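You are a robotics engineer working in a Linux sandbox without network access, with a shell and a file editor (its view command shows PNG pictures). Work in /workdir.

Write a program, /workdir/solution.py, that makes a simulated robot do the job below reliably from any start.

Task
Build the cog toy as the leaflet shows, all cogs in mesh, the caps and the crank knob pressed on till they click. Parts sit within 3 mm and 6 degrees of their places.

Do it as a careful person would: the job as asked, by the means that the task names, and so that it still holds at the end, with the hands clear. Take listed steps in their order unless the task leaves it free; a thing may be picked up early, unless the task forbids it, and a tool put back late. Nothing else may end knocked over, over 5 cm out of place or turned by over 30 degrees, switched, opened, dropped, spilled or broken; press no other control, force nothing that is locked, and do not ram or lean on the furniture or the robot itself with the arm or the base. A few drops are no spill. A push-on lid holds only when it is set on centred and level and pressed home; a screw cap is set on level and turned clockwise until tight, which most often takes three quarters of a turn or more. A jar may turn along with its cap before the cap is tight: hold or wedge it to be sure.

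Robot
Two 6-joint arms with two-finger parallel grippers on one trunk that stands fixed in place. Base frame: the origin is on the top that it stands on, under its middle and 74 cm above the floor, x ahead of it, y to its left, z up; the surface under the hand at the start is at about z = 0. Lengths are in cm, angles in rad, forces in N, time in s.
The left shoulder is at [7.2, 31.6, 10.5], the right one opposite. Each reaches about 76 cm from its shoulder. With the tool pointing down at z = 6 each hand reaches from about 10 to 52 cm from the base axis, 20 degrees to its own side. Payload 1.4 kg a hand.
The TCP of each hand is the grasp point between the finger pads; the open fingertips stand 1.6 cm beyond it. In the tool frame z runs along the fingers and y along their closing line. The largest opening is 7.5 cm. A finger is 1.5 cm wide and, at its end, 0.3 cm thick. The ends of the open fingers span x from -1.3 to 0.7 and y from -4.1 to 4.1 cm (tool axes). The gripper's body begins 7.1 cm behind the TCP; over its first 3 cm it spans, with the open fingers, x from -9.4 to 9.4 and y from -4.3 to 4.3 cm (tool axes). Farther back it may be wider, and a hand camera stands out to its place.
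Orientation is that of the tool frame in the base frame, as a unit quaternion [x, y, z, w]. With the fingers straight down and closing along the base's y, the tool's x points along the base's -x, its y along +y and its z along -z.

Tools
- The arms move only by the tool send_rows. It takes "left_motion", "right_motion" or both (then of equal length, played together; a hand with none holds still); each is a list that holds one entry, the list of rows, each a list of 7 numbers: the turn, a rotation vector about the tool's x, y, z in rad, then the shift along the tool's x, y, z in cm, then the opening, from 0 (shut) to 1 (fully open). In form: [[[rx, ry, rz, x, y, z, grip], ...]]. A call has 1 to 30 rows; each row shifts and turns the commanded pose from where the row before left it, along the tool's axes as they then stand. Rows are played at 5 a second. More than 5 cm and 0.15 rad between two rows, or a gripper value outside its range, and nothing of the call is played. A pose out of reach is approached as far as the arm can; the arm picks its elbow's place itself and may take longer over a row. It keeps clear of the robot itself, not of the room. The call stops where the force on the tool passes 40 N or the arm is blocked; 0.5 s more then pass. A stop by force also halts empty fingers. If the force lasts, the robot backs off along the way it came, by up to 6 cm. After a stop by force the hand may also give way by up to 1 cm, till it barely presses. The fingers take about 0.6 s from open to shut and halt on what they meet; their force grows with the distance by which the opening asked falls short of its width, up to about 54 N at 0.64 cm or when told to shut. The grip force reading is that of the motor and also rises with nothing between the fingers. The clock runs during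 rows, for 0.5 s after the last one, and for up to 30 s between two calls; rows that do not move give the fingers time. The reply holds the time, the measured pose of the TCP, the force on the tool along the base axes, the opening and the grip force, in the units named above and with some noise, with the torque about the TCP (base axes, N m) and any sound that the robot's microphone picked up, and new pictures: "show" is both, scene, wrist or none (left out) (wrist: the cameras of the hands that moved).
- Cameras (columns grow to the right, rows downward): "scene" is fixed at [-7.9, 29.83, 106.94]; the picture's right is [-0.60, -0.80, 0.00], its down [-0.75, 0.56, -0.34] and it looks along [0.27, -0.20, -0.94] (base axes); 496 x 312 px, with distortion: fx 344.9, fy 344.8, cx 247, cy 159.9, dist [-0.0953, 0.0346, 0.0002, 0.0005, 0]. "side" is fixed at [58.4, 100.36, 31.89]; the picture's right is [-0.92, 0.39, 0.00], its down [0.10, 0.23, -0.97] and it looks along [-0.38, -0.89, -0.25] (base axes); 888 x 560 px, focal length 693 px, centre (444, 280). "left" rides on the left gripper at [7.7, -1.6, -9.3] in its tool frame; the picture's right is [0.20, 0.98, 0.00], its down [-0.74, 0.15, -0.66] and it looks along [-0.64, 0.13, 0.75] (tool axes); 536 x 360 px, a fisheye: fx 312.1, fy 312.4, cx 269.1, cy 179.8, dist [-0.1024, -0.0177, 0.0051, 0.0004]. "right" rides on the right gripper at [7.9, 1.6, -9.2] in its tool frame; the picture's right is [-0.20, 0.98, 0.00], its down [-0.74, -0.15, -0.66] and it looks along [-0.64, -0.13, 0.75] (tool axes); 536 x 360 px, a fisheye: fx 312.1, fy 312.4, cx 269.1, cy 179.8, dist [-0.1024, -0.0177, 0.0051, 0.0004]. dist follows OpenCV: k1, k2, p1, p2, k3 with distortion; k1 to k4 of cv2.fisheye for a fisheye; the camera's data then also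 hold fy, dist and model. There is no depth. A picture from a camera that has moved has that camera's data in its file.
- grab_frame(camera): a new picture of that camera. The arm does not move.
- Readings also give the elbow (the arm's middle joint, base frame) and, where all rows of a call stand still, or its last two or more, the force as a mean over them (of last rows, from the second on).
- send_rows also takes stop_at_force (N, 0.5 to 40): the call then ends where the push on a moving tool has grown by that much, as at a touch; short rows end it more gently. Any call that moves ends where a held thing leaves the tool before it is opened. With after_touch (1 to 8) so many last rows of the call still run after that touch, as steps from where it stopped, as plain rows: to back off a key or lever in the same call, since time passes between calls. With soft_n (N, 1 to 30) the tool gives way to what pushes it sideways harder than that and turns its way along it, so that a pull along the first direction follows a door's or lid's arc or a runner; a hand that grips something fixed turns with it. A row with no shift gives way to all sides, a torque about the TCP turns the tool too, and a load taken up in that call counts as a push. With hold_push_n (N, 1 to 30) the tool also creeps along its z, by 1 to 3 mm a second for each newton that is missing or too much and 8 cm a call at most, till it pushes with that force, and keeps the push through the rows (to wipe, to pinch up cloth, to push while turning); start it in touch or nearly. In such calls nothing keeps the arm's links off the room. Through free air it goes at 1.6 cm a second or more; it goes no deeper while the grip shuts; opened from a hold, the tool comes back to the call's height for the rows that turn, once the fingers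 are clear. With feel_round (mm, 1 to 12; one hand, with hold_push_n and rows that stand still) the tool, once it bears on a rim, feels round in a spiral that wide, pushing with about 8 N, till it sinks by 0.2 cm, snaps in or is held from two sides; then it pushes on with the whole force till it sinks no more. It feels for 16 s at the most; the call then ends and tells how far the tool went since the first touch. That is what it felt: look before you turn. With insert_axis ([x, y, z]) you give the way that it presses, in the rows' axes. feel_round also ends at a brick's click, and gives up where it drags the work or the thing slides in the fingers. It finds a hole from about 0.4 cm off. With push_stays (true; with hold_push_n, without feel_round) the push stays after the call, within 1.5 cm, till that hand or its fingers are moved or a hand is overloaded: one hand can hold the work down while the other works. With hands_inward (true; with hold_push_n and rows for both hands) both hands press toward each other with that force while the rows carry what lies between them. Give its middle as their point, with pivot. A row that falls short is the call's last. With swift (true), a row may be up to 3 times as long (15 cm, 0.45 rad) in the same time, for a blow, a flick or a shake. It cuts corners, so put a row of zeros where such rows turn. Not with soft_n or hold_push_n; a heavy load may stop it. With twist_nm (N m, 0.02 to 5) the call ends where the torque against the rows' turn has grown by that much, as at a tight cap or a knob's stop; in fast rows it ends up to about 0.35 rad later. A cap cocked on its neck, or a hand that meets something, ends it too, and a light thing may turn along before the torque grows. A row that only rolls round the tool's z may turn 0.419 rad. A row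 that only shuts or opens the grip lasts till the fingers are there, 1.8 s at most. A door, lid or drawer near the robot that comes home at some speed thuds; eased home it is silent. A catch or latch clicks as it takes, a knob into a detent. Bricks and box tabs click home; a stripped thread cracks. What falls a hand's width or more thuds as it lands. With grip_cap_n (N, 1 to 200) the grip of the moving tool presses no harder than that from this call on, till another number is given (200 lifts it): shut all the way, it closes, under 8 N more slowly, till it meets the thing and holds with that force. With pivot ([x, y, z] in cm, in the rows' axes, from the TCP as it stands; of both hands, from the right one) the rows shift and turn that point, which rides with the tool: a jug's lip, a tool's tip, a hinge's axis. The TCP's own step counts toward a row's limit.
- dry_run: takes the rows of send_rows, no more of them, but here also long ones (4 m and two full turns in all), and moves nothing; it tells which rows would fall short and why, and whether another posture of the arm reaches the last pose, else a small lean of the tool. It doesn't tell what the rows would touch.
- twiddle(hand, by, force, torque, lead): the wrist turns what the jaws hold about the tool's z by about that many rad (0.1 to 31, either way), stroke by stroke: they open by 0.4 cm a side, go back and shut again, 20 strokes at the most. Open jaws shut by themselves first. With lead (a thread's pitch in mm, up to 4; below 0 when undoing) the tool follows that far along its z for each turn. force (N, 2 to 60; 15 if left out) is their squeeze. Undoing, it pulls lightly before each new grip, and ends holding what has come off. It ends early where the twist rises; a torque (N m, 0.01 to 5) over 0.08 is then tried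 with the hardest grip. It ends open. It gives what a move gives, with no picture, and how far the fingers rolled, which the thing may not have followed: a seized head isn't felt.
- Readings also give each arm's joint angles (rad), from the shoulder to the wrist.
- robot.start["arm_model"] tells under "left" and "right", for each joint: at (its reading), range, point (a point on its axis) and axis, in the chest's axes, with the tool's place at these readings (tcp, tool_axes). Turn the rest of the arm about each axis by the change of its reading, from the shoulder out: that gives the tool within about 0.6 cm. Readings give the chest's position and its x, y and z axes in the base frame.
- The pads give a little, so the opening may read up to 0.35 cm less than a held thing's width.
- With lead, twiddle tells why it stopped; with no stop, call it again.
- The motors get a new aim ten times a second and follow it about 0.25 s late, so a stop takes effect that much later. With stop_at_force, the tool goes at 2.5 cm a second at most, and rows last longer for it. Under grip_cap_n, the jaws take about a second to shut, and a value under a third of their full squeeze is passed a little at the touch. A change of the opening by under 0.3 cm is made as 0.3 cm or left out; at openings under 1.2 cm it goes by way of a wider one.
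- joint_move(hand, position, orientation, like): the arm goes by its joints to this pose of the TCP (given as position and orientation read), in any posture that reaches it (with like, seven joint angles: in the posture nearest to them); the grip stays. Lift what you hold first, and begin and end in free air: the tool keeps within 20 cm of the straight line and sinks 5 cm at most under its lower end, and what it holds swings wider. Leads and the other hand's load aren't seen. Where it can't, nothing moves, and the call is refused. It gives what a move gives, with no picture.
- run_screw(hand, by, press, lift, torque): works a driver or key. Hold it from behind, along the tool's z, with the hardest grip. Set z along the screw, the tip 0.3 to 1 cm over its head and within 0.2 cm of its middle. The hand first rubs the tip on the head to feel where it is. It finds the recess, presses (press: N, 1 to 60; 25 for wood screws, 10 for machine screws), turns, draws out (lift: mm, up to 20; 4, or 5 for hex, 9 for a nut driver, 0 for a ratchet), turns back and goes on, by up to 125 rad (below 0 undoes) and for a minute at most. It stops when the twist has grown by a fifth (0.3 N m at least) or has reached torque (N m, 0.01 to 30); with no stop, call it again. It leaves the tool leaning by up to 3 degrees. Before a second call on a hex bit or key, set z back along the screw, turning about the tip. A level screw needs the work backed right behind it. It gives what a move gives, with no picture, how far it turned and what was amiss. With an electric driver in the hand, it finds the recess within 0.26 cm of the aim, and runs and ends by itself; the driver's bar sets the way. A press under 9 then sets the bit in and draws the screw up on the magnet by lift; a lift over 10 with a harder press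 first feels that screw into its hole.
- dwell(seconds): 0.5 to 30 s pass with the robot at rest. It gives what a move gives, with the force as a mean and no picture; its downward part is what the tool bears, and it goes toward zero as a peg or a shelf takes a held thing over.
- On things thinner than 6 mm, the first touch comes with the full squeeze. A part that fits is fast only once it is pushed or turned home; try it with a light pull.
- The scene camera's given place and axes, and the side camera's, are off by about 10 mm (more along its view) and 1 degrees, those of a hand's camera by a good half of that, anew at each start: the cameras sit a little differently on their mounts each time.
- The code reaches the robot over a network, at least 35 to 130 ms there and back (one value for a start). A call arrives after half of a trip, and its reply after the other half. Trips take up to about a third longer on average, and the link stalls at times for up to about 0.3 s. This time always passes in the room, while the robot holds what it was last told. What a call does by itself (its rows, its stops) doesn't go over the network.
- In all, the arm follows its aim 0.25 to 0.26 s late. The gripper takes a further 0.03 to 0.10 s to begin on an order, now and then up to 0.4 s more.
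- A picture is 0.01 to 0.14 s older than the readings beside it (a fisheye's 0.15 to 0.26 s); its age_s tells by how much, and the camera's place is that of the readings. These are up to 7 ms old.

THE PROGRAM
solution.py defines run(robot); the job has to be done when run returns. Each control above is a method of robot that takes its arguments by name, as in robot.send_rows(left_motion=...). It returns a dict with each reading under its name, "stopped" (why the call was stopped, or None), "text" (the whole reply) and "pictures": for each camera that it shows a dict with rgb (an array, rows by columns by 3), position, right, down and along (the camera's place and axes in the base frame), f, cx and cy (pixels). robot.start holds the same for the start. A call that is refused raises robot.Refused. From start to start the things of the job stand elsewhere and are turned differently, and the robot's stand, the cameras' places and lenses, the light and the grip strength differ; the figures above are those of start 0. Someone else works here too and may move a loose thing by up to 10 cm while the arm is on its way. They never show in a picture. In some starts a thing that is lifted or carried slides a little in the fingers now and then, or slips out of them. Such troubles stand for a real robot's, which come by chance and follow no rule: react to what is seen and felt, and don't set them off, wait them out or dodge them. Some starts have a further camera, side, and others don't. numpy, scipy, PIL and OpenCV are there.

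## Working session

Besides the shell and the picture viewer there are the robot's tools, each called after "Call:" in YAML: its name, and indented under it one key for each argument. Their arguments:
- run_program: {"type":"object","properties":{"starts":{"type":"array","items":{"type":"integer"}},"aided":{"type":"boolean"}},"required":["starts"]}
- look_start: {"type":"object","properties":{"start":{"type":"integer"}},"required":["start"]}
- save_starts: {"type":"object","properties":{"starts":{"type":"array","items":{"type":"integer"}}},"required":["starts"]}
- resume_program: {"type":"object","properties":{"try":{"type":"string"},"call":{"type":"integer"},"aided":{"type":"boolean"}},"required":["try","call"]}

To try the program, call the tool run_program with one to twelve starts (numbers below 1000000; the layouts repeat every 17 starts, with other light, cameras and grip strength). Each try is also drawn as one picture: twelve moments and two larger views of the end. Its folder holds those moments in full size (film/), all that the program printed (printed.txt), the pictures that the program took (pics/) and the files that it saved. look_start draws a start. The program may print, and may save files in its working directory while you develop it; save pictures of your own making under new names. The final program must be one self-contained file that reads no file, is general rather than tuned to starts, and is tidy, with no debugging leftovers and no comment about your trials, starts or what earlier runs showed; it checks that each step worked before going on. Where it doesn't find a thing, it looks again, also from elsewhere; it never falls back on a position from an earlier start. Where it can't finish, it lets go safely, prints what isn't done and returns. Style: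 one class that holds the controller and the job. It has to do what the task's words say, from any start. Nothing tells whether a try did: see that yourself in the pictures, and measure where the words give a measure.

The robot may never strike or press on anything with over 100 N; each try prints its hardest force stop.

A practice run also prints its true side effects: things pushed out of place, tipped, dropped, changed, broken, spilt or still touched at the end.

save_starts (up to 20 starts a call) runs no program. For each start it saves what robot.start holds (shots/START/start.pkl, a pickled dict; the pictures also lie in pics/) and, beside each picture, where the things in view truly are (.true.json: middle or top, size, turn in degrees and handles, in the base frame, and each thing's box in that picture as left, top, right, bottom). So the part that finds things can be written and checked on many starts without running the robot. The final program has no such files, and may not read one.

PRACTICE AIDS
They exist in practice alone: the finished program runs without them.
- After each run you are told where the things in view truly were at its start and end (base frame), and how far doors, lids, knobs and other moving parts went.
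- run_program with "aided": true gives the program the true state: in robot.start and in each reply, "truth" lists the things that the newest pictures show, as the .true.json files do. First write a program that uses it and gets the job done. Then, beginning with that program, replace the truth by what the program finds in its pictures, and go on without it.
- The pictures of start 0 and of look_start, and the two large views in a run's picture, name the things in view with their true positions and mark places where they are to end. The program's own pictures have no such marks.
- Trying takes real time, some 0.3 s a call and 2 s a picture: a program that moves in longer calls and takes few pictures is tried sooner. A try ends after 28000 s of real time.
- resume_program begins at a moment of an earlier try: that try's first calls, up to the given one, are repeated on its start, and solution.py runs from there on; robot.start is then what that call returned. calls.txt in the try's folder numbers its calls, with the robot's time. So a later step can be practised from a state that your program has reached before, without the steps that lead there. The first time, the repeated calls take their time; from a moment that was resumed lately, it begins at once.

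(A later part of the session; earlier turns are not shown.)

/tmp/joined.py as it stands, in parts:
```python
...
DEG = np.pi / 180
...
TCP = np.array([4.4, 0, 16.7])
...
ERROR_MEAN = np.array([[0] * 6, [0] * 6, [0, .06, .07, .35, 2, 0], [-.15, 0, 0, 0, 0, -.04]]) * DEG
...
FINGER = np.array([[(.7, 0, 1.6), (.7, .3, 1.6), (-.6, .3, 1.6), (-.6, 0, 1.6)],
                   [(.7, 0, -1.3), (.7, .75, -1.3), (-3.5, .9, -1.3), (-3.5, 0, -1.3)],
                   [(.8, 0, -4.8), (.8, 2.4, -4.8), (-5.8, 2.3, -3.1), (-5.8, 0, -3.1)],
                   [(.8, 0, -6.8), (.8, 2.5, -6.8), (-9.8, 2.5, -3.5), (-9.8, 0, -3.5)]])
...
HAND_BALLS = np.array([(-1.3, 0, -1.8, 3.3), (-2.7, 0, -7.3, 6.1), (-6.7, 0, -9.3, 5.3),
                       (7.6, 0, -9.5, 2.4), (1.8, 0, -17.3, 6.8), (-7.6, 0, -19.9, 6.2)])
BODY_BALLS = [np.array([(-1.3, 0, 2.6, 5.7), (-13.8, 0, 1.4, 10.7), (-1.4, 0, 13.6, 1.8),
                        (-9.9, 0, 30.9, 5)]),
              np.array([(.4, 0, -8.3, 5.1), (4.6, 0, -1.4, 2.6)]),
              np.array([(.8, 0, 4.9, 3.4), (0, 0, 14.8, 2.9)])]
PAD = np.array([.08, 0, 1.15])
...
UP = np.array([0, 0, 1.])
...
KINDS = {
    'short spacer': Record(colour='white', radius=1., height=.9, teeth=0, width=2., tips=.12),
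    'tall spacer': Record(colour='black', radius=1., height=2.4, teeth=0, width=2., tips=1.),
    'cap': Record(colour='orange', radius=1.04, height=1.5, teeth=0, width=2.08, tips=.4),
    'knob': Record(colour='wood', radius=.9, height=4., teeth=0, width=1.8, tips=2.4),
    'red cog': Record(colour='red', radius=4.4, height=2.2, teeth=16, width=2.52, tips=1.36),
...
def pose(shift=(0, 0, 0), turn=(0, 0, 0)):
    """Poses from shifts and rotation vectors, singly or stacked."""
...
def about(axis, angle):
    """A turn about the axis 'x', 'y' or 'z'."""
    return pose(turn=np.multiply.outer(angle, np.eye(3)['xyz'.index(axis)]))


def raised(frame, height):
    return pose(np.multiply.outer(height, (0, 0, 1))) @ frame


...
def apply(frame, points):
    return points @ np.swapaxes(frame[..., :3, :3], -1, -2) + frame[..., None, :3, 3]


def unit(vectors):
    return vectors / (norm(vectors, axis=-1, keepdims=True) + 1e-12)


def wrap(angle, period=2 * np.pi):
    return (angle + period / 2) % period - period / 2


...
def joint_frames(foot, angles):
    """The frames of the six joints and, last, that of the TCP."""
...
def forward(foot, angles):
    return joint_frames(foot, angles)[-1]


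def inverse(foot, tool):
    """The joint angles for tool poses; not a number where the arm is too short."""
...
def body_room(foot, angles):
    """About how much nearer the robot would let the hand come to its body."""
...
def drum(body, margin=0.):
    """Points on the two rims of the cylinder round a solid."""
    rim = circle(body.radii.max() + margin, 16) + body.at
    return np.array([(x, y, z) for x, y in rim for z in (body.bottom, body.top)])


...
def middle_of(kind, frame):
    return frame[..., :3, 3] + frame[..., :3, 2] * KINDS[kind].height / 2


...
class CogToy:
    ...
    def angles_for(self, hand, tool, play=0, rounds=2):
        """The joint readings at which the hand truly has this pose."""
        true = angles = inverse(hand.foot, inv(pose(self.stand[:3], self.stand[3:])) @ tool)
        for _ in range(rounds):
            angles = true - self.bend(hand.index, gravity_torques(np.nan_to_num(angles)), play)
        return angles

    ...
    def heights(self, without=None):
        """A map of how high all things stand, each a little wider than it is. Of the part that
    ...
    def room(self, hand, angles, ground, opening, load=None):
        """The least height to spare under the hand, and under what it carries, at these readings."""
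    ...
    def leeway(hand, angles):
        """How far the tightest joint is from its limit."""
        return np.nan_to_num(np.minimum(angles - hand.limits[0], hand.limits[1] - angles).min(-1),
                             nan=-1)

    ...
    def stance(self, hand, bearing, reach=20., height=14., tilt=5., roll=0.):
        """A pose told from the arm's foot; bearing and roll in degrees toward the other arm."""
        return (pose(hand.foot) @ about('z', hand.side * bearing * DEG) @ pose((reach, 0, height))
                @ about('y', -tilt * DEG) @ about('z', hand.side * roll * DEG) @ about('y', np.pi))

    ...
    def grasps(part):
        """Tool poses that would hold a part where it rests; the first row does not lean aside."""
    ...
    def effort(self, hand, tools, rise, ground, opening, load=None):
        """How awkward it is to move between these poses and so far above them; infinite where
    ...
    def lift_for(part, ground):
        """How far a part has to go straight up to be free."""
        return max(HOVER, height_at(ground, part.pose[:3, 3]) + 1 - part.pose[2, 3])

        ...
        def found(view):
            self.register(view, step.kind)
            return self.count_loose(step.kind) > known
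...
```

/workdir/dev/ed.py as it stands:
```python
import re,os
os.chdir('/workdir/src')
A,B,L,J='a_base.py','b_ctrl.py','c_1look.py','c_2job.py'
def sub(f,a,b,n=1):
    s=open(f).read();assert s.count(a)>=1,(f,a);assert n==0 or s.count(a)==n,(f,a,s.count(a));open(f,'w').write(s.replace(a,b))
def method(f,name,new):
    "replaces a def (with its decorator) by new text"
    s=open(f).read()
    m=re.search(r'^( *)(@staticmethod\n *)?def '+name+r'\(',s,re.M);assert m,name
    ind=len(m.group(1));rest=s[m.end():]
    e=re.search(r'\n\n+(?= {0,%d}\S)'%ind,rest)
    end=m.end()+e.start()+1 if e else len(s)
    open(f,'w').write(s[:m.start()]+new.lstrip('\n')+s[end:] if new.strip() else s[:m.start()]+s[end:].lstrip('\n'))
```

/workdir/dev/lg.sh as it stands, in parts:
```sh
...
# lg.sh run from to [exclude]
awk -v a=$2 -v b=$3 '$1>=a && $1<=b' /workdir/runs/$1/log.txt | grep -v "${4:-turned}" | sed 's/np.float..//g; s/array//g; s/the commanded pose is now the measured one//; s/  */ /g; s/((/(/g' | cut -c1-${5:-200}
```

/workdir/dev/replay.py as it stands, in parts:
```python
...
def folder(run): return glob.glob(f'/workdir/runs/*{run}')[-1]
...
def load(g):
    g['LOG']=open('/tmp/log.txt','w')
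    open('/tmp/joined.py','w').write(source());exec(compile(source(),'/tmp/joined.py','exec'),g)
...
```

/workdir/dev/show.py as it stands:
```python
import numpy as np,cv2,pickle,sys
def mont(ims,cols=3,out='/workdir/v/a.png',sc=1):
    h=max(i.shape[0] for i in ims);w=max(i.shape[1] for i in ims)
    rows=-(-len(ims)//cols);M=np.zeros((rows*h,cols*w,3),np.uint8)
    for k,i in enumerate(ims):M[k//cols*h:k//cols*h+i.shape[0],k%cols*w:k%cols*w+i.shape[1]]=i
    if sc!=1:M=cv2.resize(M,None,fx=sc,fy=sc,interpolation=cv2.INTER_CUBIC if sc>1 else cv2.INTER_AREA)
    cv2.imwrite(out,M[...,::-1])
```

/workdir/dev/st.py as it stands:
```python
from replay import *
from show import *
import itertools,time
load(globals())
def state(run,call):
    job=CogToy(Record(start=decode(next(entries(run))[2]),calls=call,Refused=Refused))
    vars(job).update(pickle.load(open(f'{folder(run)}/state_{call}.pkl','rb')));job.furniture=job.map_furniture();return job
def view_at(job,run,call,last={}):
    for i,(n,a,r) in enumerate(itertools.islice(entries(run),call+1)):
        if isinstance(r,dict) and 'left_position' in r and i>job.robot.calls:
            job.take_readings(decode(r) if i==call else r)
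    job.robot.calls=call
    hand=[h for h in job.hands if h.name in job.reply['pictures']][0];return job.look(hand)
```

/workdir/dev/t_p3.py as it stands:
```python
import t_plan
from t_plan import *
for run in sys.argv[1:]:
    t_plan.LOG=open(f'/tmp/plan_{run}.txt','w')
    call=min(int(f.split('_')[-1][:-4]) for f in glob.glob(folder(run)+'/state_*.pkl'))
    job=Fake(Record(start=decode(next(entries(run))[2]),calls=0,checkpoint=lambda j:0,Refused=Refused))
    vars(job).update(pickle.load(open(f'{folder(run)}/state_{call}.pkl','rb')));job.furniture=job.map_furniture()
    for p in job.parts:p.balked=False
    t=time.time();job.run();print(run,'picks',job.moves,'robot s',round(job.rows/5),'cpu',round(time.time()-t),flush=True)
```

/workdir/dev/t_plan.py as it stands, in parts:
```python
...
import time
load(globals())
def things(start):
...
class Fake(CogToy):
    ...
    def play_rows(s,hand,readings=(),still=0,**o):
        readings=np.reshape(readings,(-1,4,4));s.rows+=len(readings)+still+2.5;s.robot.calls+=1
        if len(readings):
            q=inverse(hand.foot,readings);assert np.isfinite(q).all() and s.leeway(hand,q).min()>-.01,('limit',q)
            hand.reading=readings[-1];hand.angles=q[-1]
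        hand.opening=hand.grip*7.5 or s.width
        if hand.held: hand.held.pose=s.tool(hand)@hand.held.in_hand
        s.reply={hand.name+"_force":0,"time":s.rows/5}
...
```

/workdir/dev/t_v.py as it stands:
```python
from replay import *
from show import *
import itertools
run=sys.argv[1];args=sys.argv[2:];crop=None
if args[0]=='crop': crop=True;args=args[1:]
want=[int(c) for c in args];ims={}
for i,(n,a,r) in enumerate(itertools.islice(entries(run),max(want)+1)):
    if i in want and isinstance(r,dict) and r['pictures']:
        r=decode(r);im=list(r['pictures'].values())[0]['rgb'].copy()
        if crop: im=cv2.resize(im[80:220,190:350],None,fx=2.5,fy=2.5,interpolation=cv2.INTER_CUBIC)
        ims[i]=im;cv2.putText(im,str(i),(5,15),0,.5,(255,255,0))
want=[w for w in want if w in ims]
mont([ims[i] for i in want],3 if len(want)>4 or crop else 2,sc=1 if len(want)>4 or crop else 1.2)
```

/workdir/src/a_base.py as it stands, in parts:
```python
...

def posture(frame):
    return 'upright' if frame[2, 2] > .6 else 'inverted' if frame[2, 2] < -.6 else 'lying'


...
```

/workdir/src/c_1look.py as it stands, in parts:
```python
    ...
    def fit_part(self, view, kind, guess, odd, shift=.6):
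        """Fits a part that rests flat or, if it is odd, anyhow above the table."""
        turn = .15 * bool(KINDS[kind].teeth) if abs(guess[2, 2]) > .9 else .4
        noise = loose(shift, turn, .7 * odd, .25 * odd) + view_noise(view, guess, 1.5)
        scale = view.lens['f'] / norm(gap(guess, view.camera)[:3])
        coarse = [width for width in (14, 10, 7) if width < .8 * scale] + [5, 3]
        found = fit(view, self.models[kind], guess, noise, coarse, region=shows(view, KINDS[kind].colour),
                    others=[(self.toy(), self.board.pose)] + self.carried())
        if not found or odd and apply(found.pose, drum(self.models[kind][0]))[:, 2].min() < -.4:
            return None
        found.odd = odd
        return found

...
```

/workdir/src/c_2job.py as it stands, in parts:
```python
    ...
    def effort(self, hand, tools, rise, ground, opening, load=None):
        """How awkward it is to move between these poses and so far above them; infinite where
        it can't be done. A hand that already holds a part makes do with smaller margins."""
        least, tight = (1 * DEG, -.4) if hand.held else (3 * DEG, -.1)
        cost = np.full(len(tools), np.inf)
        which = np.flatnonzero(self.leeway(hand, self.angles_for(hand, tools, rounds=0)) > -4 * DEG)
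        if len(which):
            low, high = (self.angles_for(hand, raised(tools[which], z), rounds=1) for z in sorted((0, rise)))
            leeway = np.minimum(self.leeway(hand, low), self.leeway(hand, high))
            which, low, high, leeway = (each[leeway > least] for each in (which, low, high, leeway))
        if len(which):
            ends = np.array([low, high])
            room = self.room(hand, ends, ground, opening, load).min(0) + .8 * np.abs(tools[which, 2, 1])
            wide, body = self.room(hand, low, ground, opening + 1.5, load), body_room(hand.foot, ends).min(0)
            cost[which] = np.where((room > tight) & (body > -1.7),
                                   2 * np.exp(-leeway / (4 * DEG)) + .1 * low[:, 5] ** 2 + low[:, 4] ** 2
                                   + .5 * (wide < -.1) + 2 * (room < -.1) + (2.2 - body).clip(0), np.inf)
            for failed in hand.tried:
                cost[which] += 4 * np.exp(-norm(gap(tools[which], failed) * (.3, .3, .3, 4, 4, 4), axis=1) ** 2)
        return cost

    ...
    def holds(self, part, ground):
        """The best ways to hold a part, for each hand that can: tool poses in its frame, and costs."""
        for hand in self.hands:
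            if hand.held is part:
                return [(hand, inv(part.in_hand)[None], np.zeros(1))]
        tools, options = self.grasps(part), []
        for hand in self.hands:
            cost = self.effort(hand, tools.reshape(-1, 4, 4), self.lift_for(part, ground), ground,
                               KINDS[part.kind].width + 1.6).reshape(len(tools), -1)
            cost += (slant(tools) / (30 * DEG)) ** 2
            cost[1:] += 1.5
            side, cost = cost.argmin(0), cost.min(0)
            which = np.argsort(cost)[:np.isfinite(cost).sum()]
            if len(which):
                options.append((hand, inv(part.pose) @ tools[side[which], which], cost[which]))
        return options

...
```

```bash
cd /workdir/dev; cat > t_tmp.py <<'EOF'
from st import *
run='014_start6';call=min(int(f.split('_')[-1][:-4]) for f in glob.glob(folder(run)+'/state_*.pkl'))
job=state(run,call);p=[p for p in job.parts if p.kind=='knob'][0];h=job.hands[1]
print(h.limits/DEG,middle_of('knob',p.pose))
tools=job.grasps(p);ground=job.heights(without=p)
for z in (0,3.5):
    q=job.angles_for(h,raised(tools,z));lw=job.leeway(h,q)/DEG
    print(z,[np.isfinite(q[s,:,1]).sum() for s in range(5)],lw.max(1))
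    for s in range(5):
        k=lw[s].argmax()
        if np.isfinite(q[s,k]).all():print(q[s,k]/DEG,job.room(h,q[s,k],ground,3.4))
wr=tools[...,:3,3]-tools[...,:3,:3]@TCP-h.foot
print(norm(wr[...,:2],axis=-1).min(1))
# more general family
yaw,tilt,side=(e.ravel() for e in np.meshgrid([0,np.pi],np.array([-25,0,20,37,44])*DEG,np.array([-60,-50,-45,-40,-30,30,40,45,50,60])*DEG))
axis=p.pose[:3,2];ac=unit(np.cross(UP,axis));F=pose(middle_of('knob',p.pose));F[:3,:3]=np.c_[axis,ac,np.cross(axis,ac)]
for dy in (0,20,-20,35,-35):
  T=F@pose((0,0,.2))@about('z',yaw+dy*DEG)@about('x',side)@about('y',np.pi-tilt)@pose(-PAD)
  q=job.angles_for(h,T);lw=job.leeway(h,q)/DEG
  print(dy,[(round(yaw[k]/DEG),round(tilt[k]/DEG),round(side[k]/DEG),round(lw[k]),round(float(job.room(h,q[k],ground,3.4)),1)) for k in np.flatnonzero(lw>2)])
EOF
python t_tmp.py
```

```text
[[-148.  -88.    2.  -88.  -88. -118.]
 [ 173.  118.  175.   88.   88.  118.]] [ 70.23 -36.41   0.73]
0 [np.int64(0), np.int64(0), np.int64(0), np.int64(9), np.int64(12)] [-57.3  -57.3  -57.3   22.18  41.48]
[  5.1   61.78  49.39  33.54  19.46 -95.82] -1.6761480235787865
[-3.2  60.48 45.78 34.77 19.17 76.52] -0.5161944012034467
3.5 [np.int64(0), np.int64(0), np.int64(0), np.int64(6), np.int64(9)] [-57.3  -57.3  -57.3   22.18  40.66]
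[  5.09  60.65  43.58  40.48  19.46 -95.82] 1.823857884944514
[ 0.05 58.72 45.09 33.99 34.88 77.34] 2.648459441330242
[61.26 57.61 57.66 53.89 53.91]
0 [(180, -25, -60, 25, -4.6), (180, -25, -50, 24, -2.8), (180, -25, -45, 23, -2.6), (180, -25, -40, 22, -2.3), (180, -25, -30, 21, -1.8), (0, 0, 40, 33, -1.1), (0, 0, 45, 46, -1.7), (0, 0, 50, 45, -2.2), (0, 0, 60, 41, -3.2), (180, 0, -60, 20, -1.0), (180, 0, -50, 18, -0.9), (180, 0, -45, 17, -0.8), (180, 0, -40, 16, -0.7), (180, 0, -30, 15, -0.5), (0, 20, 30, 33, -0.6), (0, 20, 40, 42, -0.8), (0, 20, 45, 41, -0.9), (0, 20, 50, 39, -1.0), (0, 20, 60, 36, -2.0), (180, 20, -60, 12, -1.7), (180, 20, -50, 9, -1.0), (180, 20, -45, 8, -0.9), (180, 20, -40, 7, -0.8), (0, 37, 30, 40, -0.7), (0, 37, 40, 39, -0.9), (0, 37, 45, 38, -1.0), (0, 37, 50, 37, -1.1), (0, 37, 60, 34, -1.4), (0, 44, 30, 40, -1.1), (0, 44, 40, 38, -1.5), (0, 44, 45, 37, -1.7), (0, 44, 50, 36, -1.9), (0, 44, 60, 33, -2.2)]
20 [(180, -25, -60, 13, -3.3), (180, -25, -50, 8, -2.8), (180, -25, -45, 6, -2.6), (180, -25, -40, 4, -2.3), (0, 0, 60, 36, -2.2), (180, 0, -60, 3, -1.5), (0, 20, 40, 49, -0.8), (0, 20, 45, 57, -0.9), (0, 20, 50, 55, -1.0), (0, 20, 60, 49, -1.9), (0, 37, 30, 58, -0.7), (0, 37, 40, 55, -0.9), (0, 37, 45, 53, -1.0), (0, 37, 50, 51, -1.1), (0, 37, 60, 45, -1.6), (0, 44, 30, 59, -1.1), (0, 44, 40, 55, -1.5), (0, 44, 45, 52, -1.7), (0, 44, 50, 50, -1.9), (0, 44, 60, 44, -2.2)]
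-20 [(0, -25, 40, 27, -4.3), (0, -25, 45, 35, -4.7), (0, -25, 50, 34, -5.0), (0, -25, 60, 33, -5.4), (180, -25, -60, 39, -3.3), (180, -25, -50, 41, -4.2), (180, -25, -45, 41, -4.0), (180, -25, -40, 31, -3.7), (0, 0, 40, 28, -1.1), (0, 0, 45, 28, -1.6), (0, 0, 50, 28, -2.1), (0, 0, 60, 27, -3.2), (180, 0, -60, 34, -1.0), (180, 0, -50, 35, -0.9), (180, 0, -45, 35, -0.8), (180, 0, -40, 35, -0.7), (0, 20, 40, 23, -0.8), (0, 20, 45, 23, -0.9), (0, 20, 50, 23, -1.0), (0, 20, 60, 23, -1.1), (180, 20, -60, 30, -1.1), (180, 20, -50, 30, -1.0), (180, 20, -45, 30, -0.9), (180, 20, -40, 30, -0.8), (0, 37, 40, 17, -0.9), (0, 37, 45, 17, -1.0), (0, 37, 50, 18, -1.3), (0, 37, 60, 19, -2.0), (180, 37, -60, 25, -2.9), (180, 37, -50, 24, -2.2), (180, 37, -45, 24, -1.8), (180, 37, -40, 23, -1.5), (0, 44, 40, 14, -1.5), (0, 44, 45, 14, -1.8), (0, 44, 50, 15, -2.1), (0, 44, 60, 16, -2.7), (180, 44, -60, 23, -3.5), (180, 44, -50, 21, -3.1), (180, 44, -45, 20, -2.9), (180, 44, -40, 20, -2.7)]
35 [(180, -25, -60, 2, -3.3), (0, 20, 45, 35, -0.9), (0, 20, 50, 44, -1.0), (0, 20, 60, 48, -1.6), (0, 37, 30, 56, -0.7), (0, 37, 40, 65, -1.2), (0, 37, 45, 64, -1.0), (0, 37, 50, 61, -1.1), (0, 37, 60, 53, -1.6), (0, 44, 30, 66, -1.1), (0, 44, 40, 65, -1.5), (0, 44, 45, 62, -1.7), (0, 44, 50, 59, -1.9), (0, 44, 60, 52, -2.2)]
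-35 [(0, -25, 30, 20, -2.9), (0, -25, 40, 20, -4.5), (0, -25, 45, 21, -4.8), (0, -25, 50, 21, -5.1), (0, -25, 60, 22, -5.5), (180, -25, -60, 39, -3.3), (0, 0, 30, 14, -0.5), (0, 0, 40, 14, -0.7), (0, 0, 45, 15, -0.8), (0, 0, 50, 16, -1.1), (0, 0, 60, 17, -2.2), (180, 0, -60, 44, -2.3), (180, 0, -50, 47, -1.3), (180, 0, -45, 48, -0.8), (180, 0, -40, 43, -0.7), (0, 20, 40, 7, -0.8), (0, 20, 45, 7, -0.9), (0, 20, 50, 8, -1.0), (0, 20, 60, 11, -1.1), (180, 20, -60, 40, -1.1), (180, 20, -50, 42, -1.0), (180, 20, -45, 43, -0.9), (180, 20, -40, 44, -0.8), (180, 20, -30, 32, -0.6), (180, 37, -60, 38, -2.6), (180, 37, -50, 39, -2.1), (180, 37, -45, 40, -1.8), (180, 37, -40, 40, -1.5), (180, 37, -30, 41, -0.9), (180, 44, -60, 37, -3.6), (180, 44, -50, 38, -3.1), (180, 44, -45, 39, -2.9), (180, 44, -40, 39, -2.7), (180, 44, -30, 40, -2.3)]
```

```bash
cd /workdir/dev; cat > /tmp/e4.py <<'EOF'
import sys;sys.path.insert(0,'/workdir/dev')
from ed import *
sub(A,'''def posture(frame):''','''def lowest_of(kind, frame):
    """The height of a part's lowest point."""
    spec, cos = KINDS[kind], frame[2, 2]
    return frame[2, 3] + min(0, spec.height * cos) - spec.radius * np.sqrt(max(0, 1 - cos ** 2))


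def posture(frame):''')
sub(L,"if not found or odd and apply(found.pose, drum(self.models[kind][0]))[:, 2].min() < -.4:","if not found or odd and lowest_of(kind, found.pose) < -.4:")
sub(J,"""        tools, options = self.grasps(part), []
        for hand in self.hands:
            cost = self.effort(hand, tools.reshape(-1, 4, 4), self.lift_for(part, ground), ground,
                               KINDS[part.kind].width + 1.6).reshape(len(tools), -1)
""","""        tools, options = self.grasps(part), []
        levelled = raised(tools.reshape(-1, 4, 4), max(0, -lowest_of(part.kind, part.pose)))
        for hand in self.hands:
            cost = self.effort(hand, levelled, self.lift_for(part, ground), ground,
                               KINDS[part.kind].width + 1.6).reshape(len(tools), -1)
""")
sub(J,"+ .8 * np.abs(tools[which, 2, 1])","+ np.abs(tools[which, 2, 1])")
EOF
python /tmp/e4.py
python - <<'EOF'
s=open('/workdir/dev/t_plan.py').read()
s=s.replace("q=inverse(hand.foot,readings);assert","q=inverse(hand.foot,readings,.999);assert")
s=s.replace("load(globals())","import replay\n_src=replay.source\nreplay.source=lambda:_src().replace('def inverse(foot, tool):','def inverse(foot, tool, most=.97):').replace('np.abs(cosine) < .97','np.abs(cosine) < most')\nload(globals())")
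open('/workdir/dev/t_plan.py','w').write(s)
EOF
(python t_p3.py 014_start2 014_start11 > /tmp/p1.txt 2>&1 &  python t_p3.py 014_start6 014_start7 > /tmp/p2.txt 2>&1; wait); cat /tmp/p1.txt /tmp/p2.txt | tail -30; for r in 2 11 6 7; do echo == $r; grep -h 'TROUBLE\|==' /tmp/plan_014_start$r.txt | sed 's/np.float..//g; s/array//g; s/  */ /g' | grep -v 'board tilts' | cut -c1-170; done
```

```text
Stopped because there is no clear way. Not put on: short spacer at axle 5, tall spacer at axle 1, green cog at axle 3, yellow cog at axle 2, blue cog at axle 4, purple cog at axle 5, red cog at axle 1, cap at axle 1, cap at axle 2, cap at axle 3, cap at axle 4, cap at axle 5, knob at axle 1.
014_start2 picks 4 robot s 84 cpu 28
The cog toy is built.
014_start11 picks 19 robot s 405 cpu 8
The cog toy is built.
014_start6 picks 21 robot s 441 cpu 11
The cog toy is built.
014_start7 picks 18 robot s 379 cpu 8
== 2
27 == short spacer 3 free (([10.34, 23.6 , 0. ]), 'upright', (5.0)) right [ 15. -48. 0.] tilts 14 14
32 == short spacer 3 held (([10.32, 23.68, 3.51]), 'upright', (2.1)) right [ 15. -48. 0.] tilts 14 14
50 == short spacer 4 free (([ 12.77, -28.86, 0. ]), 'upright', (8.6)) right [ 21. -42. 0.] tilts 16 16
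50 TROUBLE there is no clear way
50 == short spacer 4 free (([ 12.77, -28.86, 0. ]), 'upright', (12.6)) right [ 21. -42. 0.] tilts 16 16
50 TROUBLE there is no clear way
50 == short spacer 4 free (([ 12.77, -28.86, 0. ]), 'upright', (16.6)) right [ 21. -42. 0.] tilts 16 16
50 TROUBLE there is no clear way
50 == short spacer 4 free (([ 12.77, -28.86, 0. ]), 'upright', (20.6)) right [ 21. -42. 0.] tilts 16 16
50 TROUBLE there is no clear way
50 == short spacer 4 free (([ 12.77, -28.86, 0. ]), 'upright', (24.6)) right [ 21. -42. 0.] tilts 16 16
50 TROUBLE there is no clear way
50 == short spacer 4 free (([ 12.77, -28.86, 0. ]), 'upright', (28.6)) right [ 21. -42. 0.] tilts 16 16
50 TROUBLE there is no clear way
50 == short spacer 4 free (([ 12.77, -28.86, 0. ]), 'upright', (32.6)) right [ 21. -42. 0.] tilts 16 16
50 TROUBLE there is no clear way
50 == short spacer 4 free (([ 12.77, -28.86, 0. ]), 'upright', (36.6)) right [ 21. -42. 0.] tilts 16 16
50 TROUBLE there is no clear way
50 == short spacer 4 free (([ 12.77, -28.86, 0. ]), 'upright', (40.6)) right [ 21. -42. 0.] tilts 16 16
50 TROUBLE there is no clear way
50 == short spacer 4 free (([ 12.77, -28.86, 0. ]), 'upright', (44.6)) right [ 21. -42. 0.] tilts 16 16
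50 TROUBLE there is no clear way
50 == short spacer 4 free (([ 12.77, -28.86, 0. ]), 'upright', (48.6)) right [ 21. -42. 0.] tilts 16 16
50 TROUBLE there is no clear way
50 == short spacer 4 free (([ 12.77, -28.86, 0. ]), 'upright', (52.6)) right [ 21. -42. 0.] tilts 16 16
50 TROUBLE there is no clear way
50 == short spacer 4 free (([ 12.77, -28.86, 0. ]), 'upright', (56.6)) right [ 21. -42. 0.] tilts 16 16
50 TROUBLE there is no clear way
50 == short spacer 4 free (([ 12.77, -28.86, 0. ]), 'upright', (60.6)) right [ 21. -42. 0.] tilts 16 16
50 TROUBLE there is no clear way
50 == short spacer 4 free (([ 12.77, -28.86, 0. ]), 'upright', (64.6)) right [ 21. -42. 0.] tilts 16 16
50 TROUBLE there is no clear way
50 == short spacer 4 free (([ 12.77, -28.86, 0. ]), 'upright', (68.6)) right [ 21. -42. 0.] tilts 16 16
50 TROUBLE there is no clear way
50 == short spacer 4 free (([ 12.77, -28.86, 0. ]), 'upright', (72.6)) right [ 21. -42. 0.] tilts 16 16
50 TROUBLE there is no clear way
50 == short spacer 4 free (([ 12.77, -28.86, 0. ]), 'upright', (76.6)) right [ 21. -42. 0.] tilts 16 16
50 TROUBLE there is no clear way
50 == short spacer 4 free (([ 12.77, -28.86, 0. ]), 'upright', (80.6)) right [ 21. -42. 0.] tilts 16 16
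50 TROUBLE there is no clear way
50 == short spacer 4 free (([ 12.77, -28.86, 0. ]), 'upright', (84.6)) right [ 21. -42. 0.] tilts 16 16
50 TROUBLE there is no clear way
50 == short spacer 4 free (([ 12.77, -28.86, 0. ]), 'upright', (88.6)) right [ 21. -42. 0.] tilts 16 16
50 TROUBLE there is no clear way
50 == short spacer 4 free (([ 12.77, -28.86, 0. ]), 'upright', (92.6)) right [ 21. -42. 0.] tilts 16 16
50 TROUBLE there is no clear way
50 == short spacer 4 free (([ 12.77, -28.86, 0. ]), 'upright', (96.6)) right [ 21. -42. 0.] tilts 16 16
50 TROUBLE there is no clear way
50 == short spacer 4 free (([ 12.77, -28.86, 0. ]), 'upright', (100.6)) right [ 21. -42. 0.] tilts 16 16
50 TROUBLE there is no clear way
50 == short spacer 4 free (([ 12.77, -28.86, 0. ]), 'upright', (104.6)) right [ 21. -42. 0.] tilts 16 16
50 TROUBLE there is no clear way
50 == short spacer 4 free (([ 12.77, -28.86, 0. ]), 'upright', (108.6)) right [ 21. -42. 0.] tilts 16 16
50 TROUBLE there is no clear way
50 == short spacer 4 free (([ 12.77, -28.86, 0. ]), 'upright', (112.6)) right [ 21. -42. 0.] tilts 16 16
50 TROUBLE there is no clear way
50 == short spacer 4 free (([ 12.77, -28.86, 0. ]), 'upright', (116.6)) right [ 21. -42. 0.] tilts 16 16
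50 TROUBLE there is no clear way
50 == short spacer 4 free (([ 12.77, -28.86, 0. ]), 'upright', (120.6)) right [ 21. -42. 0.] tilts 16 16
50 TROUBLE there is no clear way
50 == short spacer 4 free (([ 12.77, -28.86, 0. ]), 'upright', (124.6)) right [ 21. -42. 0.] tilts 16 16
50 TROUBLE there is no clear way
50 == short spacer 4 free (([ 12.77, -28.86, 0. ]), 'upright', (128.6)) right [ 21. -42. 0.] tilts 16 16
50 TROUBLE there is no clear way
50 == short spacer 4 free (([ 12.77, -28.86, 0. ]), 'upright', (132.6)) right [ 21. -42. 0.] tilts 16 16
50 TROUBLE there is no clear way
50 == short spacer 4 free (([ 12.77, -28.86, 0. ]), 'upright', (136.6)) right [ 21. -42. 0.] tilts 16 16
50 TROUBLE there is no clear way
50 == short spacer 4 free (([ 12.77, -28.86, 0. ]), 'upright', (140.6)) right [ 21. -42. 0.] tilts 16 16
50 TROUBLE there is no clear way
50 == short spacer 4 free (([ 12.77, -28.86, 0. ]), 'upright', (144.6)) right [ 21. -42. 0.] tilts 16 16
50 TROUBLE there is no clear way
50 == short spacer 4 free (([ 12.77, -28.86, 0. ]), 'upright', (148.6)) right [ 21. -42. 0.] tilts 16 16
50 TROUBLE there is no clear way
50 == short spacer 4 free (([ 12.77, -28.86, 0. ]), 'upright', (152.6)) right [ 21. -42. 0.] tilts 16 16
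50 TROUBLE there is no clear way
50 == short spacer 4 free (([ 12.77, -28.86, 0. ]), 'upright', (156.6)) right [ 21. -42. 0.] tilts 16 16
50 TROUBLE there is no clear way
50 == short spacer 4 free (([ 12.77, -28.86, 0. ]), 'upright', (160.6)) right [ 21. -42. 0.] tilts 16 16
50 TROUBLE there is no clear way
50 == short spacer 4 free (([ 12.77, -28.86, 0. ]), 'upright', (164.6)) right [ 21. -42. 0.] tilts 16 16
50 TROUBLE there is no clear way
== 11
40 == short spacer 4 free (([49.95, 3.86, 0. ]), 'upright', (2.7)) left [15. 0. 0.] tilts 20 20
45 == short spacer 4 held (([49.95, 3.86, 3.5 ]), 'upright', (2.1)) left [15. 0. 0.] tilts 20 20
197 == cap 4 free (([ 13.6 , -29.82, 0. ]), 'upright', (6.1)) left [13.5 0. 0. ] tilts 38 38
202 == cap 4 held (([ 13.52, -29.82, 3.51]), 'upright', (2.4)) left [13.5 0. 0. ] tilts 38 38
220 == knob 0 free (([ 26. , -66.57, 0.87]), 'lying', (7.1)) right [ 20.86 -40.74 0.13] tilts 44 38
225 == knob 0 held (([ 26. , -66.57, 4.37]), 'lying', (4.5)) right [ 20.86 -40.74 0.13] tilts 44 38
== 6
92 == blue cog 3 free (([15.46, 23.23, 0. ]), 'upright', (2.7)) left [16.5 4.5 0. ] tilts 12 12
98 == blue cog 3 held (([15.46, 23.23, 3.5 ]), 'upright', (2.3)) left [16.5 4.5 0. ] tilts 12 12
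132 == red cog 0 free (([ 64.99, -45.3 , 0. ]), 'upright', (4.1)) right [ 28.5 -45. 0. ] tilts 37 37
137 == red cog 0 held (([ 64.99, -45.3 , 3.5 ]), 'upright', (2.5)) right [ 28.5 -45. 0. ] tilts 37 37
204 == cap 4 free (([ 67.05, -25.99, 0. ]), 'upright', (4.2)) right [ 34.5 -48. 0. ] tilts 37 37
209 == cap 4 held (([ 67.05, -25.99, 3.5 ]), 'upright', (2.7)) right [ 34.5 -48. 0. ] tilts 37 37
226 == knob 0 free (([ 69.72, -34.48, 0.74]), 'lying', (51.3)) right [22. 6. 0.9] tilts 32 32
231 == knob 0 held (([ 69.87, -34.44, 4.32]), 'lying', (47.8)) right [22. 6. 0.9] tilts 32 32
236 == knob 0 free (([22. , 6. , 0.9]), 'lying', (6.7)) left [20.82 -1.18 0.17] tilts 25 54
242 == knob 0 held (([22. , 6. , 4.4]), 'lying', (5.3)) left [20.82 -1.18 0.17] tilts 25 54
== 7
67 == green cog 2 free (([ 59.76, -28.14, 0. ]), 'upright', (3.8)) right [ 34.5 -24. 0. ] tilts 30 30
73 == green cog 2 held (([ 59.76, -28.14, 3.5 ]), 'upright', (2.3)) right [ 34.5 -24. 0. ] tilts 30 30
211 == knob 0 free (([ 41.94, -35.37, 0.83]), 'lying', (7.6)) right [ 34.18 -47.82 0.17] tilts 25 54
216 == knob 0 held (([ 41.94, -35.37, 4.33]), 'lying', (5.6)) right [ 34.18 -47.82 0.17] tilts 25 54
```

```bash
cd /workdir/src; cat m_dry.py; grep -h ' dry ' ../runs/014_start2/log.txt | head -3 | cut -c1-700
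```

```text
def run(robot):
    job = CogToy(Recorder(robot))
    fresh = job.hands
    restore(job, '/workdir/runs/012_start3/state_274.pkl')
    job.take_readings(robot.start)
    hand = job.hands[0]
    hand.grip = 0.
    for force in (10, 14, 18, 24, 30):
        down = [float(each) for each in -job.tool(hand)[2, :3]]
        before = job.tool(hand)
        try:
            job.play_rows(hand, still=8, hold_push_n=force, insert_axis=down)
        except robot.Refused as e:
            print('refused', e)
            job.play_rows(hand, still=8, hold_push_n=force)
        print(force, job.reply['time'], job.reply.get('heard'), job.reply['stopped'], gap(job.tool(hand), before), job.reply['left_force'], hand.held.pose[:3, 3])
        if job.clicks > 5 or job.reply.get('heard'):
            break
    job.play_rows(hand, still=3)
    print('after', job.reply['left_force'], hand.held.pose[:3, 3])
    job.let_go(hand, 4, still=3, show='wrist')
    print([t for t in job.reply.get('truth', []) if 'red' in t['name'] or 'knob' in t['name']])
    for hand in job.hands:
        job.travel(hand, job.stance(hand, -90, 19), True)
    out, rng, t0 = [], np.random.default_rng(0), _time.time()
    while _time.time() - t0 < 700 and len(out) < 4000:
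        hand = job.hands[rng.integers(2)]
        own = rng.random() < .5
        bearing = rng.uniform(-110, 110) * DEG
        spot = (hand.foot if own else 0) + rng.uniform(6.5, 17 if own else 20) * np.array([np.cos(bearing), np.sin(bearing), 0]) + UP * (.5 + 9 * rng.random() ** 2)
        tool = pose(spot) @ about('z', rng.uniform(0, 6.3)) @ about('x', rng.choice([0, 0, -.25, .25])) @ about('y', np.pi - rng.uniform(-28, 50) * DEG) @ pose(-PAD)
        q = inverse(hand.foot, tool)
        if job.leeway(hand, q) < .02:
            continue
        grip = rng.choice([.28, .5, .5, .85])
        folded = job.angles_for(hand, job.stance(hand, 0))
        poses = np.array([hand.reading, forward(hand.foot, np.r_[-hand.side * .8, folded[1:]]), forward(hand.foot, np.r_[0, folded[1:]]), tool])
        steps = np.roll(gap(inv(poses[:-1]) @ poses[1:], np.eye(4)), 3, 1)
        r = robot.dry_run(**{hand.name + '_motion': [[[*map(float, s), float(grip)] for s in steps]]})
        out.append((hand.name, own, tool, grip, r['text']))
        if len(out) == 1: print(r)
    print(len(out))
    _pickle.dump(out, open('dry.pkl', 'wb'))
```

```bash
cd /workdir/dev; cat > t_tmp.py <<'EOF'
from st import *
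import collections
D=pickle.load(open('/workdir/runs/013_start3/dry.pkl','rb'))
print(collections.Counter(d[4][:400] if 'short' not in d[4] else ''.join(c for c in d[4] if not c.isdigit())[:330] for d in D).most_common(6))
feet={'left':np.array([6,30,0.]),'right':np.array([6,-30,0.])}
rows=[]
for name,own,tool,grip,text in D:
    q=inverse(feet[name],tool);b=body_room(feet[name],q)
    rad=unit((tool[:3,3]-feet[name]*own)*(1,1,0))
    rows.append((own,grip,b,'short' not in text,abs(rad@tool[:3,1]),norm((tool[:3,3]-feet[name]*own)[:2])))
R=np.array(rows,float)
for own in(1,0):
  for lo,hi in((-3,-1.5),(-1.5,-.7),(-.7,0),(0,.7),(.7,1.5),(1.5,3)):
    m=(R[:,0]==own)&(R[:,2]>lo)&(R[:,2]<=hi)
    print(own,lo,hi,[(g,int((m&(R[:,1]==g)&k).sum()),round(R[m&(R[:,1]==g)&k,3].mean(),2)) for k in (R[:,4]<.7,R[:,4]>=.7) for g in(.28,.5,.85)])
EOF
python t_tmp.py 2>/dev/null| sed 's/np.float..//g; s/array//g; s/  */ /g'
```

```text
[('every row is in reach', 1096), ("left hand would fall short: row (row : the arm would meet the robot's body; short by . cm and . rad; no clear posture reaches the last pose from here)", 285), ("right hand would fall short: row (row : the arm would meet the robot's body; short by . cm and . rad; no clear posture reaches the last pose from here)", 261), ("right hand would fall short: row (row : the arm would meet the robot's body; short by . cm and . rad; another posture of the arm reaches the last pose)", 139), ("left hand would fall short: row (row : the arm would meet the robot's body; short by . cm and . rad; another posture of the arm reaches the last pose)", 119), ("right hand would fall short: row (row : the arm would meet the robot's body; short by . cm and . rad; no clear posture reaches the last pose from here; it does with the tool turned by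 [-., ., -.] rad about the base axes)", 70)]
1 -3 -1.5 [(0.28, 31, (0.03)), (0.5, 59, (0.02)), (0.85, 28, (0.07)), (0.28, 36, (0.03)), (0.5, 66, (0.0)), (0.85, 30, (0.0))]
1 -1.5 -0.7 [(0.28, 22, (0.14)), (0.5, 36, (0.14)), (0.85, 18, (0.06)), (0.28, 18, (0.11)), (0.5, 27, (0.22)), (0.85, 18, (0.22))]
1 -0.7 0 [(0.28, 10, (0.6)), (0.5, 25, (0.36)), (0.85, 6, (0.33)), (0.28, 16, (0.38)), (0.5, 29, (0.52)), (0.85, 15, (0.47))]
1 0 0.7 [(0.28, 11, (0.55)), (0.5, 19, (0.42)), (0.85, 7, (0.57)), (0.28, 20, (0.7)), (0.5, 43, (0.44)), (0.85, 24, (0.62))]
1 0.7 1.5 [(0.28, 11, (0.73)), (0.5, 18, (0.61)), (0.85, 14, (0.79)), (0.28, 17, (0.76)), (0.5, 35, (0.63)), (0.85, 11, (0.64))]
1 1.5 3 [(0.28, 10, (0.9)), (0.5, 17, (0.76)), (0.85, 11, (0.73)), (0.28, 32, (0.75)), (0.5, 68, (0.76)), (0.85, 28, (0.75))]
0 -3 -1.5 [(0.28, 22, (0.0)), (0.5, 37, (0.0)), (0.85, 21, (0.0)), (0.28, 9, (0.0)), (0.5, 21, (0.0)), (0.85, 9, (0.0))]
0 -1.5 -0.7 [(0.28, 15, (0.13)), (0.5, 20, (0.1)), (0.85, 12, (0.0)), (0.28, 5, (0.2)), (0.5, 21, (0.0)), (0.85, 11, (0.09))]
0 -0.7 0 [(0.28, 14, (0.29)), (0.5, 24, (0.25)), (0.85, 15, (0.07)), (0.28, 13, (0.08)), (0.5, 17, (0.06)), (0.85, 8, (0.0))]
0 0 0.7 [(0.28, 19, (0.37)), (0.5, 28, (0.39)), (0.85, 10, (0.2)), (0.28, 7, (0.43)), (0.5, 31, (0.39)), (0.85, 8, (0.25))]
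0 0.7 1.5 [(0.28, 10, (0.5)), (0.5, 22, (0.36)), (0.85, 17, (0.71)), (0.28, 15, (0.67)), (0.5, 26, (0.42)), (0.85, 8, (0.75))]
0 1.5 3 [(0.28, 20, (0.55)), (0.5, 40, (0.55)), (0.85, 23, (0.83)), (0.28, 30, (0.6)), (0.5, 52, (0.54)), (0.85, 23, (0.57))]
```

```bash
cd /workdir/dev; cat > t_near.py <<'EOF'
from st import *
job=state('014_start2',105);job.errors=np.array([ERROR_MEAN,ERROR_MEAN]);job.stand*=0
def fam(spot):
    yaw,tilt,side,off,ox=(e.ravel() for e in np.meshgrid(np.arange(48)*np.pi/24,np.array([-25,-18,-12,0,10,20,30,37,44])*DEG,np.array([-20,-10,0,10,20])*DEG,[-2.3,-1.2,0,1.2,2.3],[0]))
    k=(side==0)|(off==0);yaw,tilt,side,off,ox=yaw[k],tilt[k],side[k],off[k],ox[k]
    turn=about('z',yaw)@about('x',side)@about('y',np.pi-tilt)
    height=np.maximum(.12,.05+1.3*np.abs(np.sin(side)))-apply(turn,FINGER[0]*(1,0,1)-PAD)[...,2].min(-1)
    return pose((*spot,0))@pose(np.c_[0*height,0*height,height])@turn@pose(np.c_[ox,off,0*ox]-PAD),yaw,tilt,side,off
for spot in((12.8,-28.9),(10.3,23.6),(12.5,-30)):
    tools,yaw,tilt,side,off=fam(spot);print(spot)
    job.parts=[];ground=job.furniture
    for h in job.hands:
        q=np.array([job.angles_for(h,raised(tools,z)) for z in(0,3.5)]);ok=job.leeway(h,q).min(0)>2*DEG;q=np.nan_to_num(q)
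        other=job.hands[1-h.index];T=forward(h.foot,q)
        hb=apply(T,HAND_BALLS[:,:3])[...,None,:];fr=joint_frames(other.foot,job.angles_for(other,job.stance(other,-45,19)))
        ob=np.min([(norm(hb-apply(f,b[:,:3]),axis=-1)-HAND_BALLS[:,3:]-b[:,3]).min((-1,-2)) for f,b in zip(fr,BODY_BALLS[1:])],0).min(0)
        body=np.minimum(body_room(h.foot,q).min(0),ob)
        for s,o in ((0,0),(10,0),(20,0),(0,1.2),(0,2.3)):
            m=ok&(np.abs(np.abs(side)-s*DEG)<.01)&(np.abs(off)==o)
            if not m.any():continue
            room=np.full(len(m),-9.);room[m]=job.room(h,q[:,m],ground,min(7.5,3.6+2*o)).min(0)+np.abs(tools[m,2,1]);m&=room>-.1
            i=np.argsort(-np.where(m,body,-99))[:2]
            print('  ',h.name,s,o,m.sum(),[(round(body[k],1),round(wrap(yaw[k])/DEG),round(tilt[k]/DEG),round(side[k]/DEG),off[k]) for k in i if m[k]])
EOF
python t_near.py | sed 's/np.float..//g; s/array//g; s/  */ /g'; python t_v.py 014_start2 20 22 24 30 >/dev/null
```

```text
(12.8, -28.9)
 left 0 0 0 []
 left 10 0 0 []
 left 20 0 13 [((0.1), -105, 44, -20, (0.0)), ((0.1), -97, 44, -20, (0.0))]
 left 0 1.2 0 []
 left 0 2.3 0 []
 right 0 0 0 []
 right 10 0 13 [((-1.6), -45, -18, -10, (0.0)), ((-1.7), 67, -18, 10, (0.0))]
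 right 20 0 87 [((-0.7), 38, -18, 20, (0.0)), ((-0.8), -22, -18, -20, (0.0))]
 right 0 1.2 5 [((-1.2), 75, -25, 0, (-1.2)), ((-1.4), -60, -25, 0, (1.2))]
 right 0 2.3 19 [((-0.0), 60, -25, 0, (-2.3)), ((-0.1), -45, -25, 0, (2.3))]
(10.3, 23.6)
 left 0 0 0 []
 left 10 0 56 [((-0.6), -105, -18, -10, (0.0)), ((-0.9), -112, -18, -10, (0.0))]
 left 20 0 93 [((0.0), -82, -18, -20, (0.0)), ((-0.0), -90, -18, -20, (0.0))]
 left 0 1.2 2 [((-0.0), 0, -25, 0, (-1.2)), ((-0.8), 0, -18, 0, (-1.2))]
 left 0 2.3 8 [((0.9), -15, -25, 0, (-2.3)), ((0.9), -8, -25, 0, (-2.3))]
 right 0 0 0 []
 right 10 0 20 [((0.5), 52, 44, 10, (0.0)), ((0.4), 45, 44, 10, (0.0))]
 right 20 0 66 [((1.0), 172, 44, -20, (0.0)), ((1.0), -180, 44, -20, (0.0))]
 right 0 1.2 0 []
 right 0 2.3 0 []
(12.5, -30)
 left 0 0 0 []
 left 10 0 0 []
 left 20 0 1 [((-0.3), -105, 44, -20, (0.0))]
 left 0 1.2 0 []
 left 0 2.3 0 []
 right 0 0 0 []
 right 10 0 0 []
 right 20 0 21 [((-1.1), -30, -18, -20, (0.0)), ((-1.1), 30, -18, 20, (0.0))]
 right 0 1.2 0 []
 right 0 2.3 13 [((-0.4), -53, -25, 0, (2.3)), ((-0.4), 52, -25, 0, (-2.3))]
```

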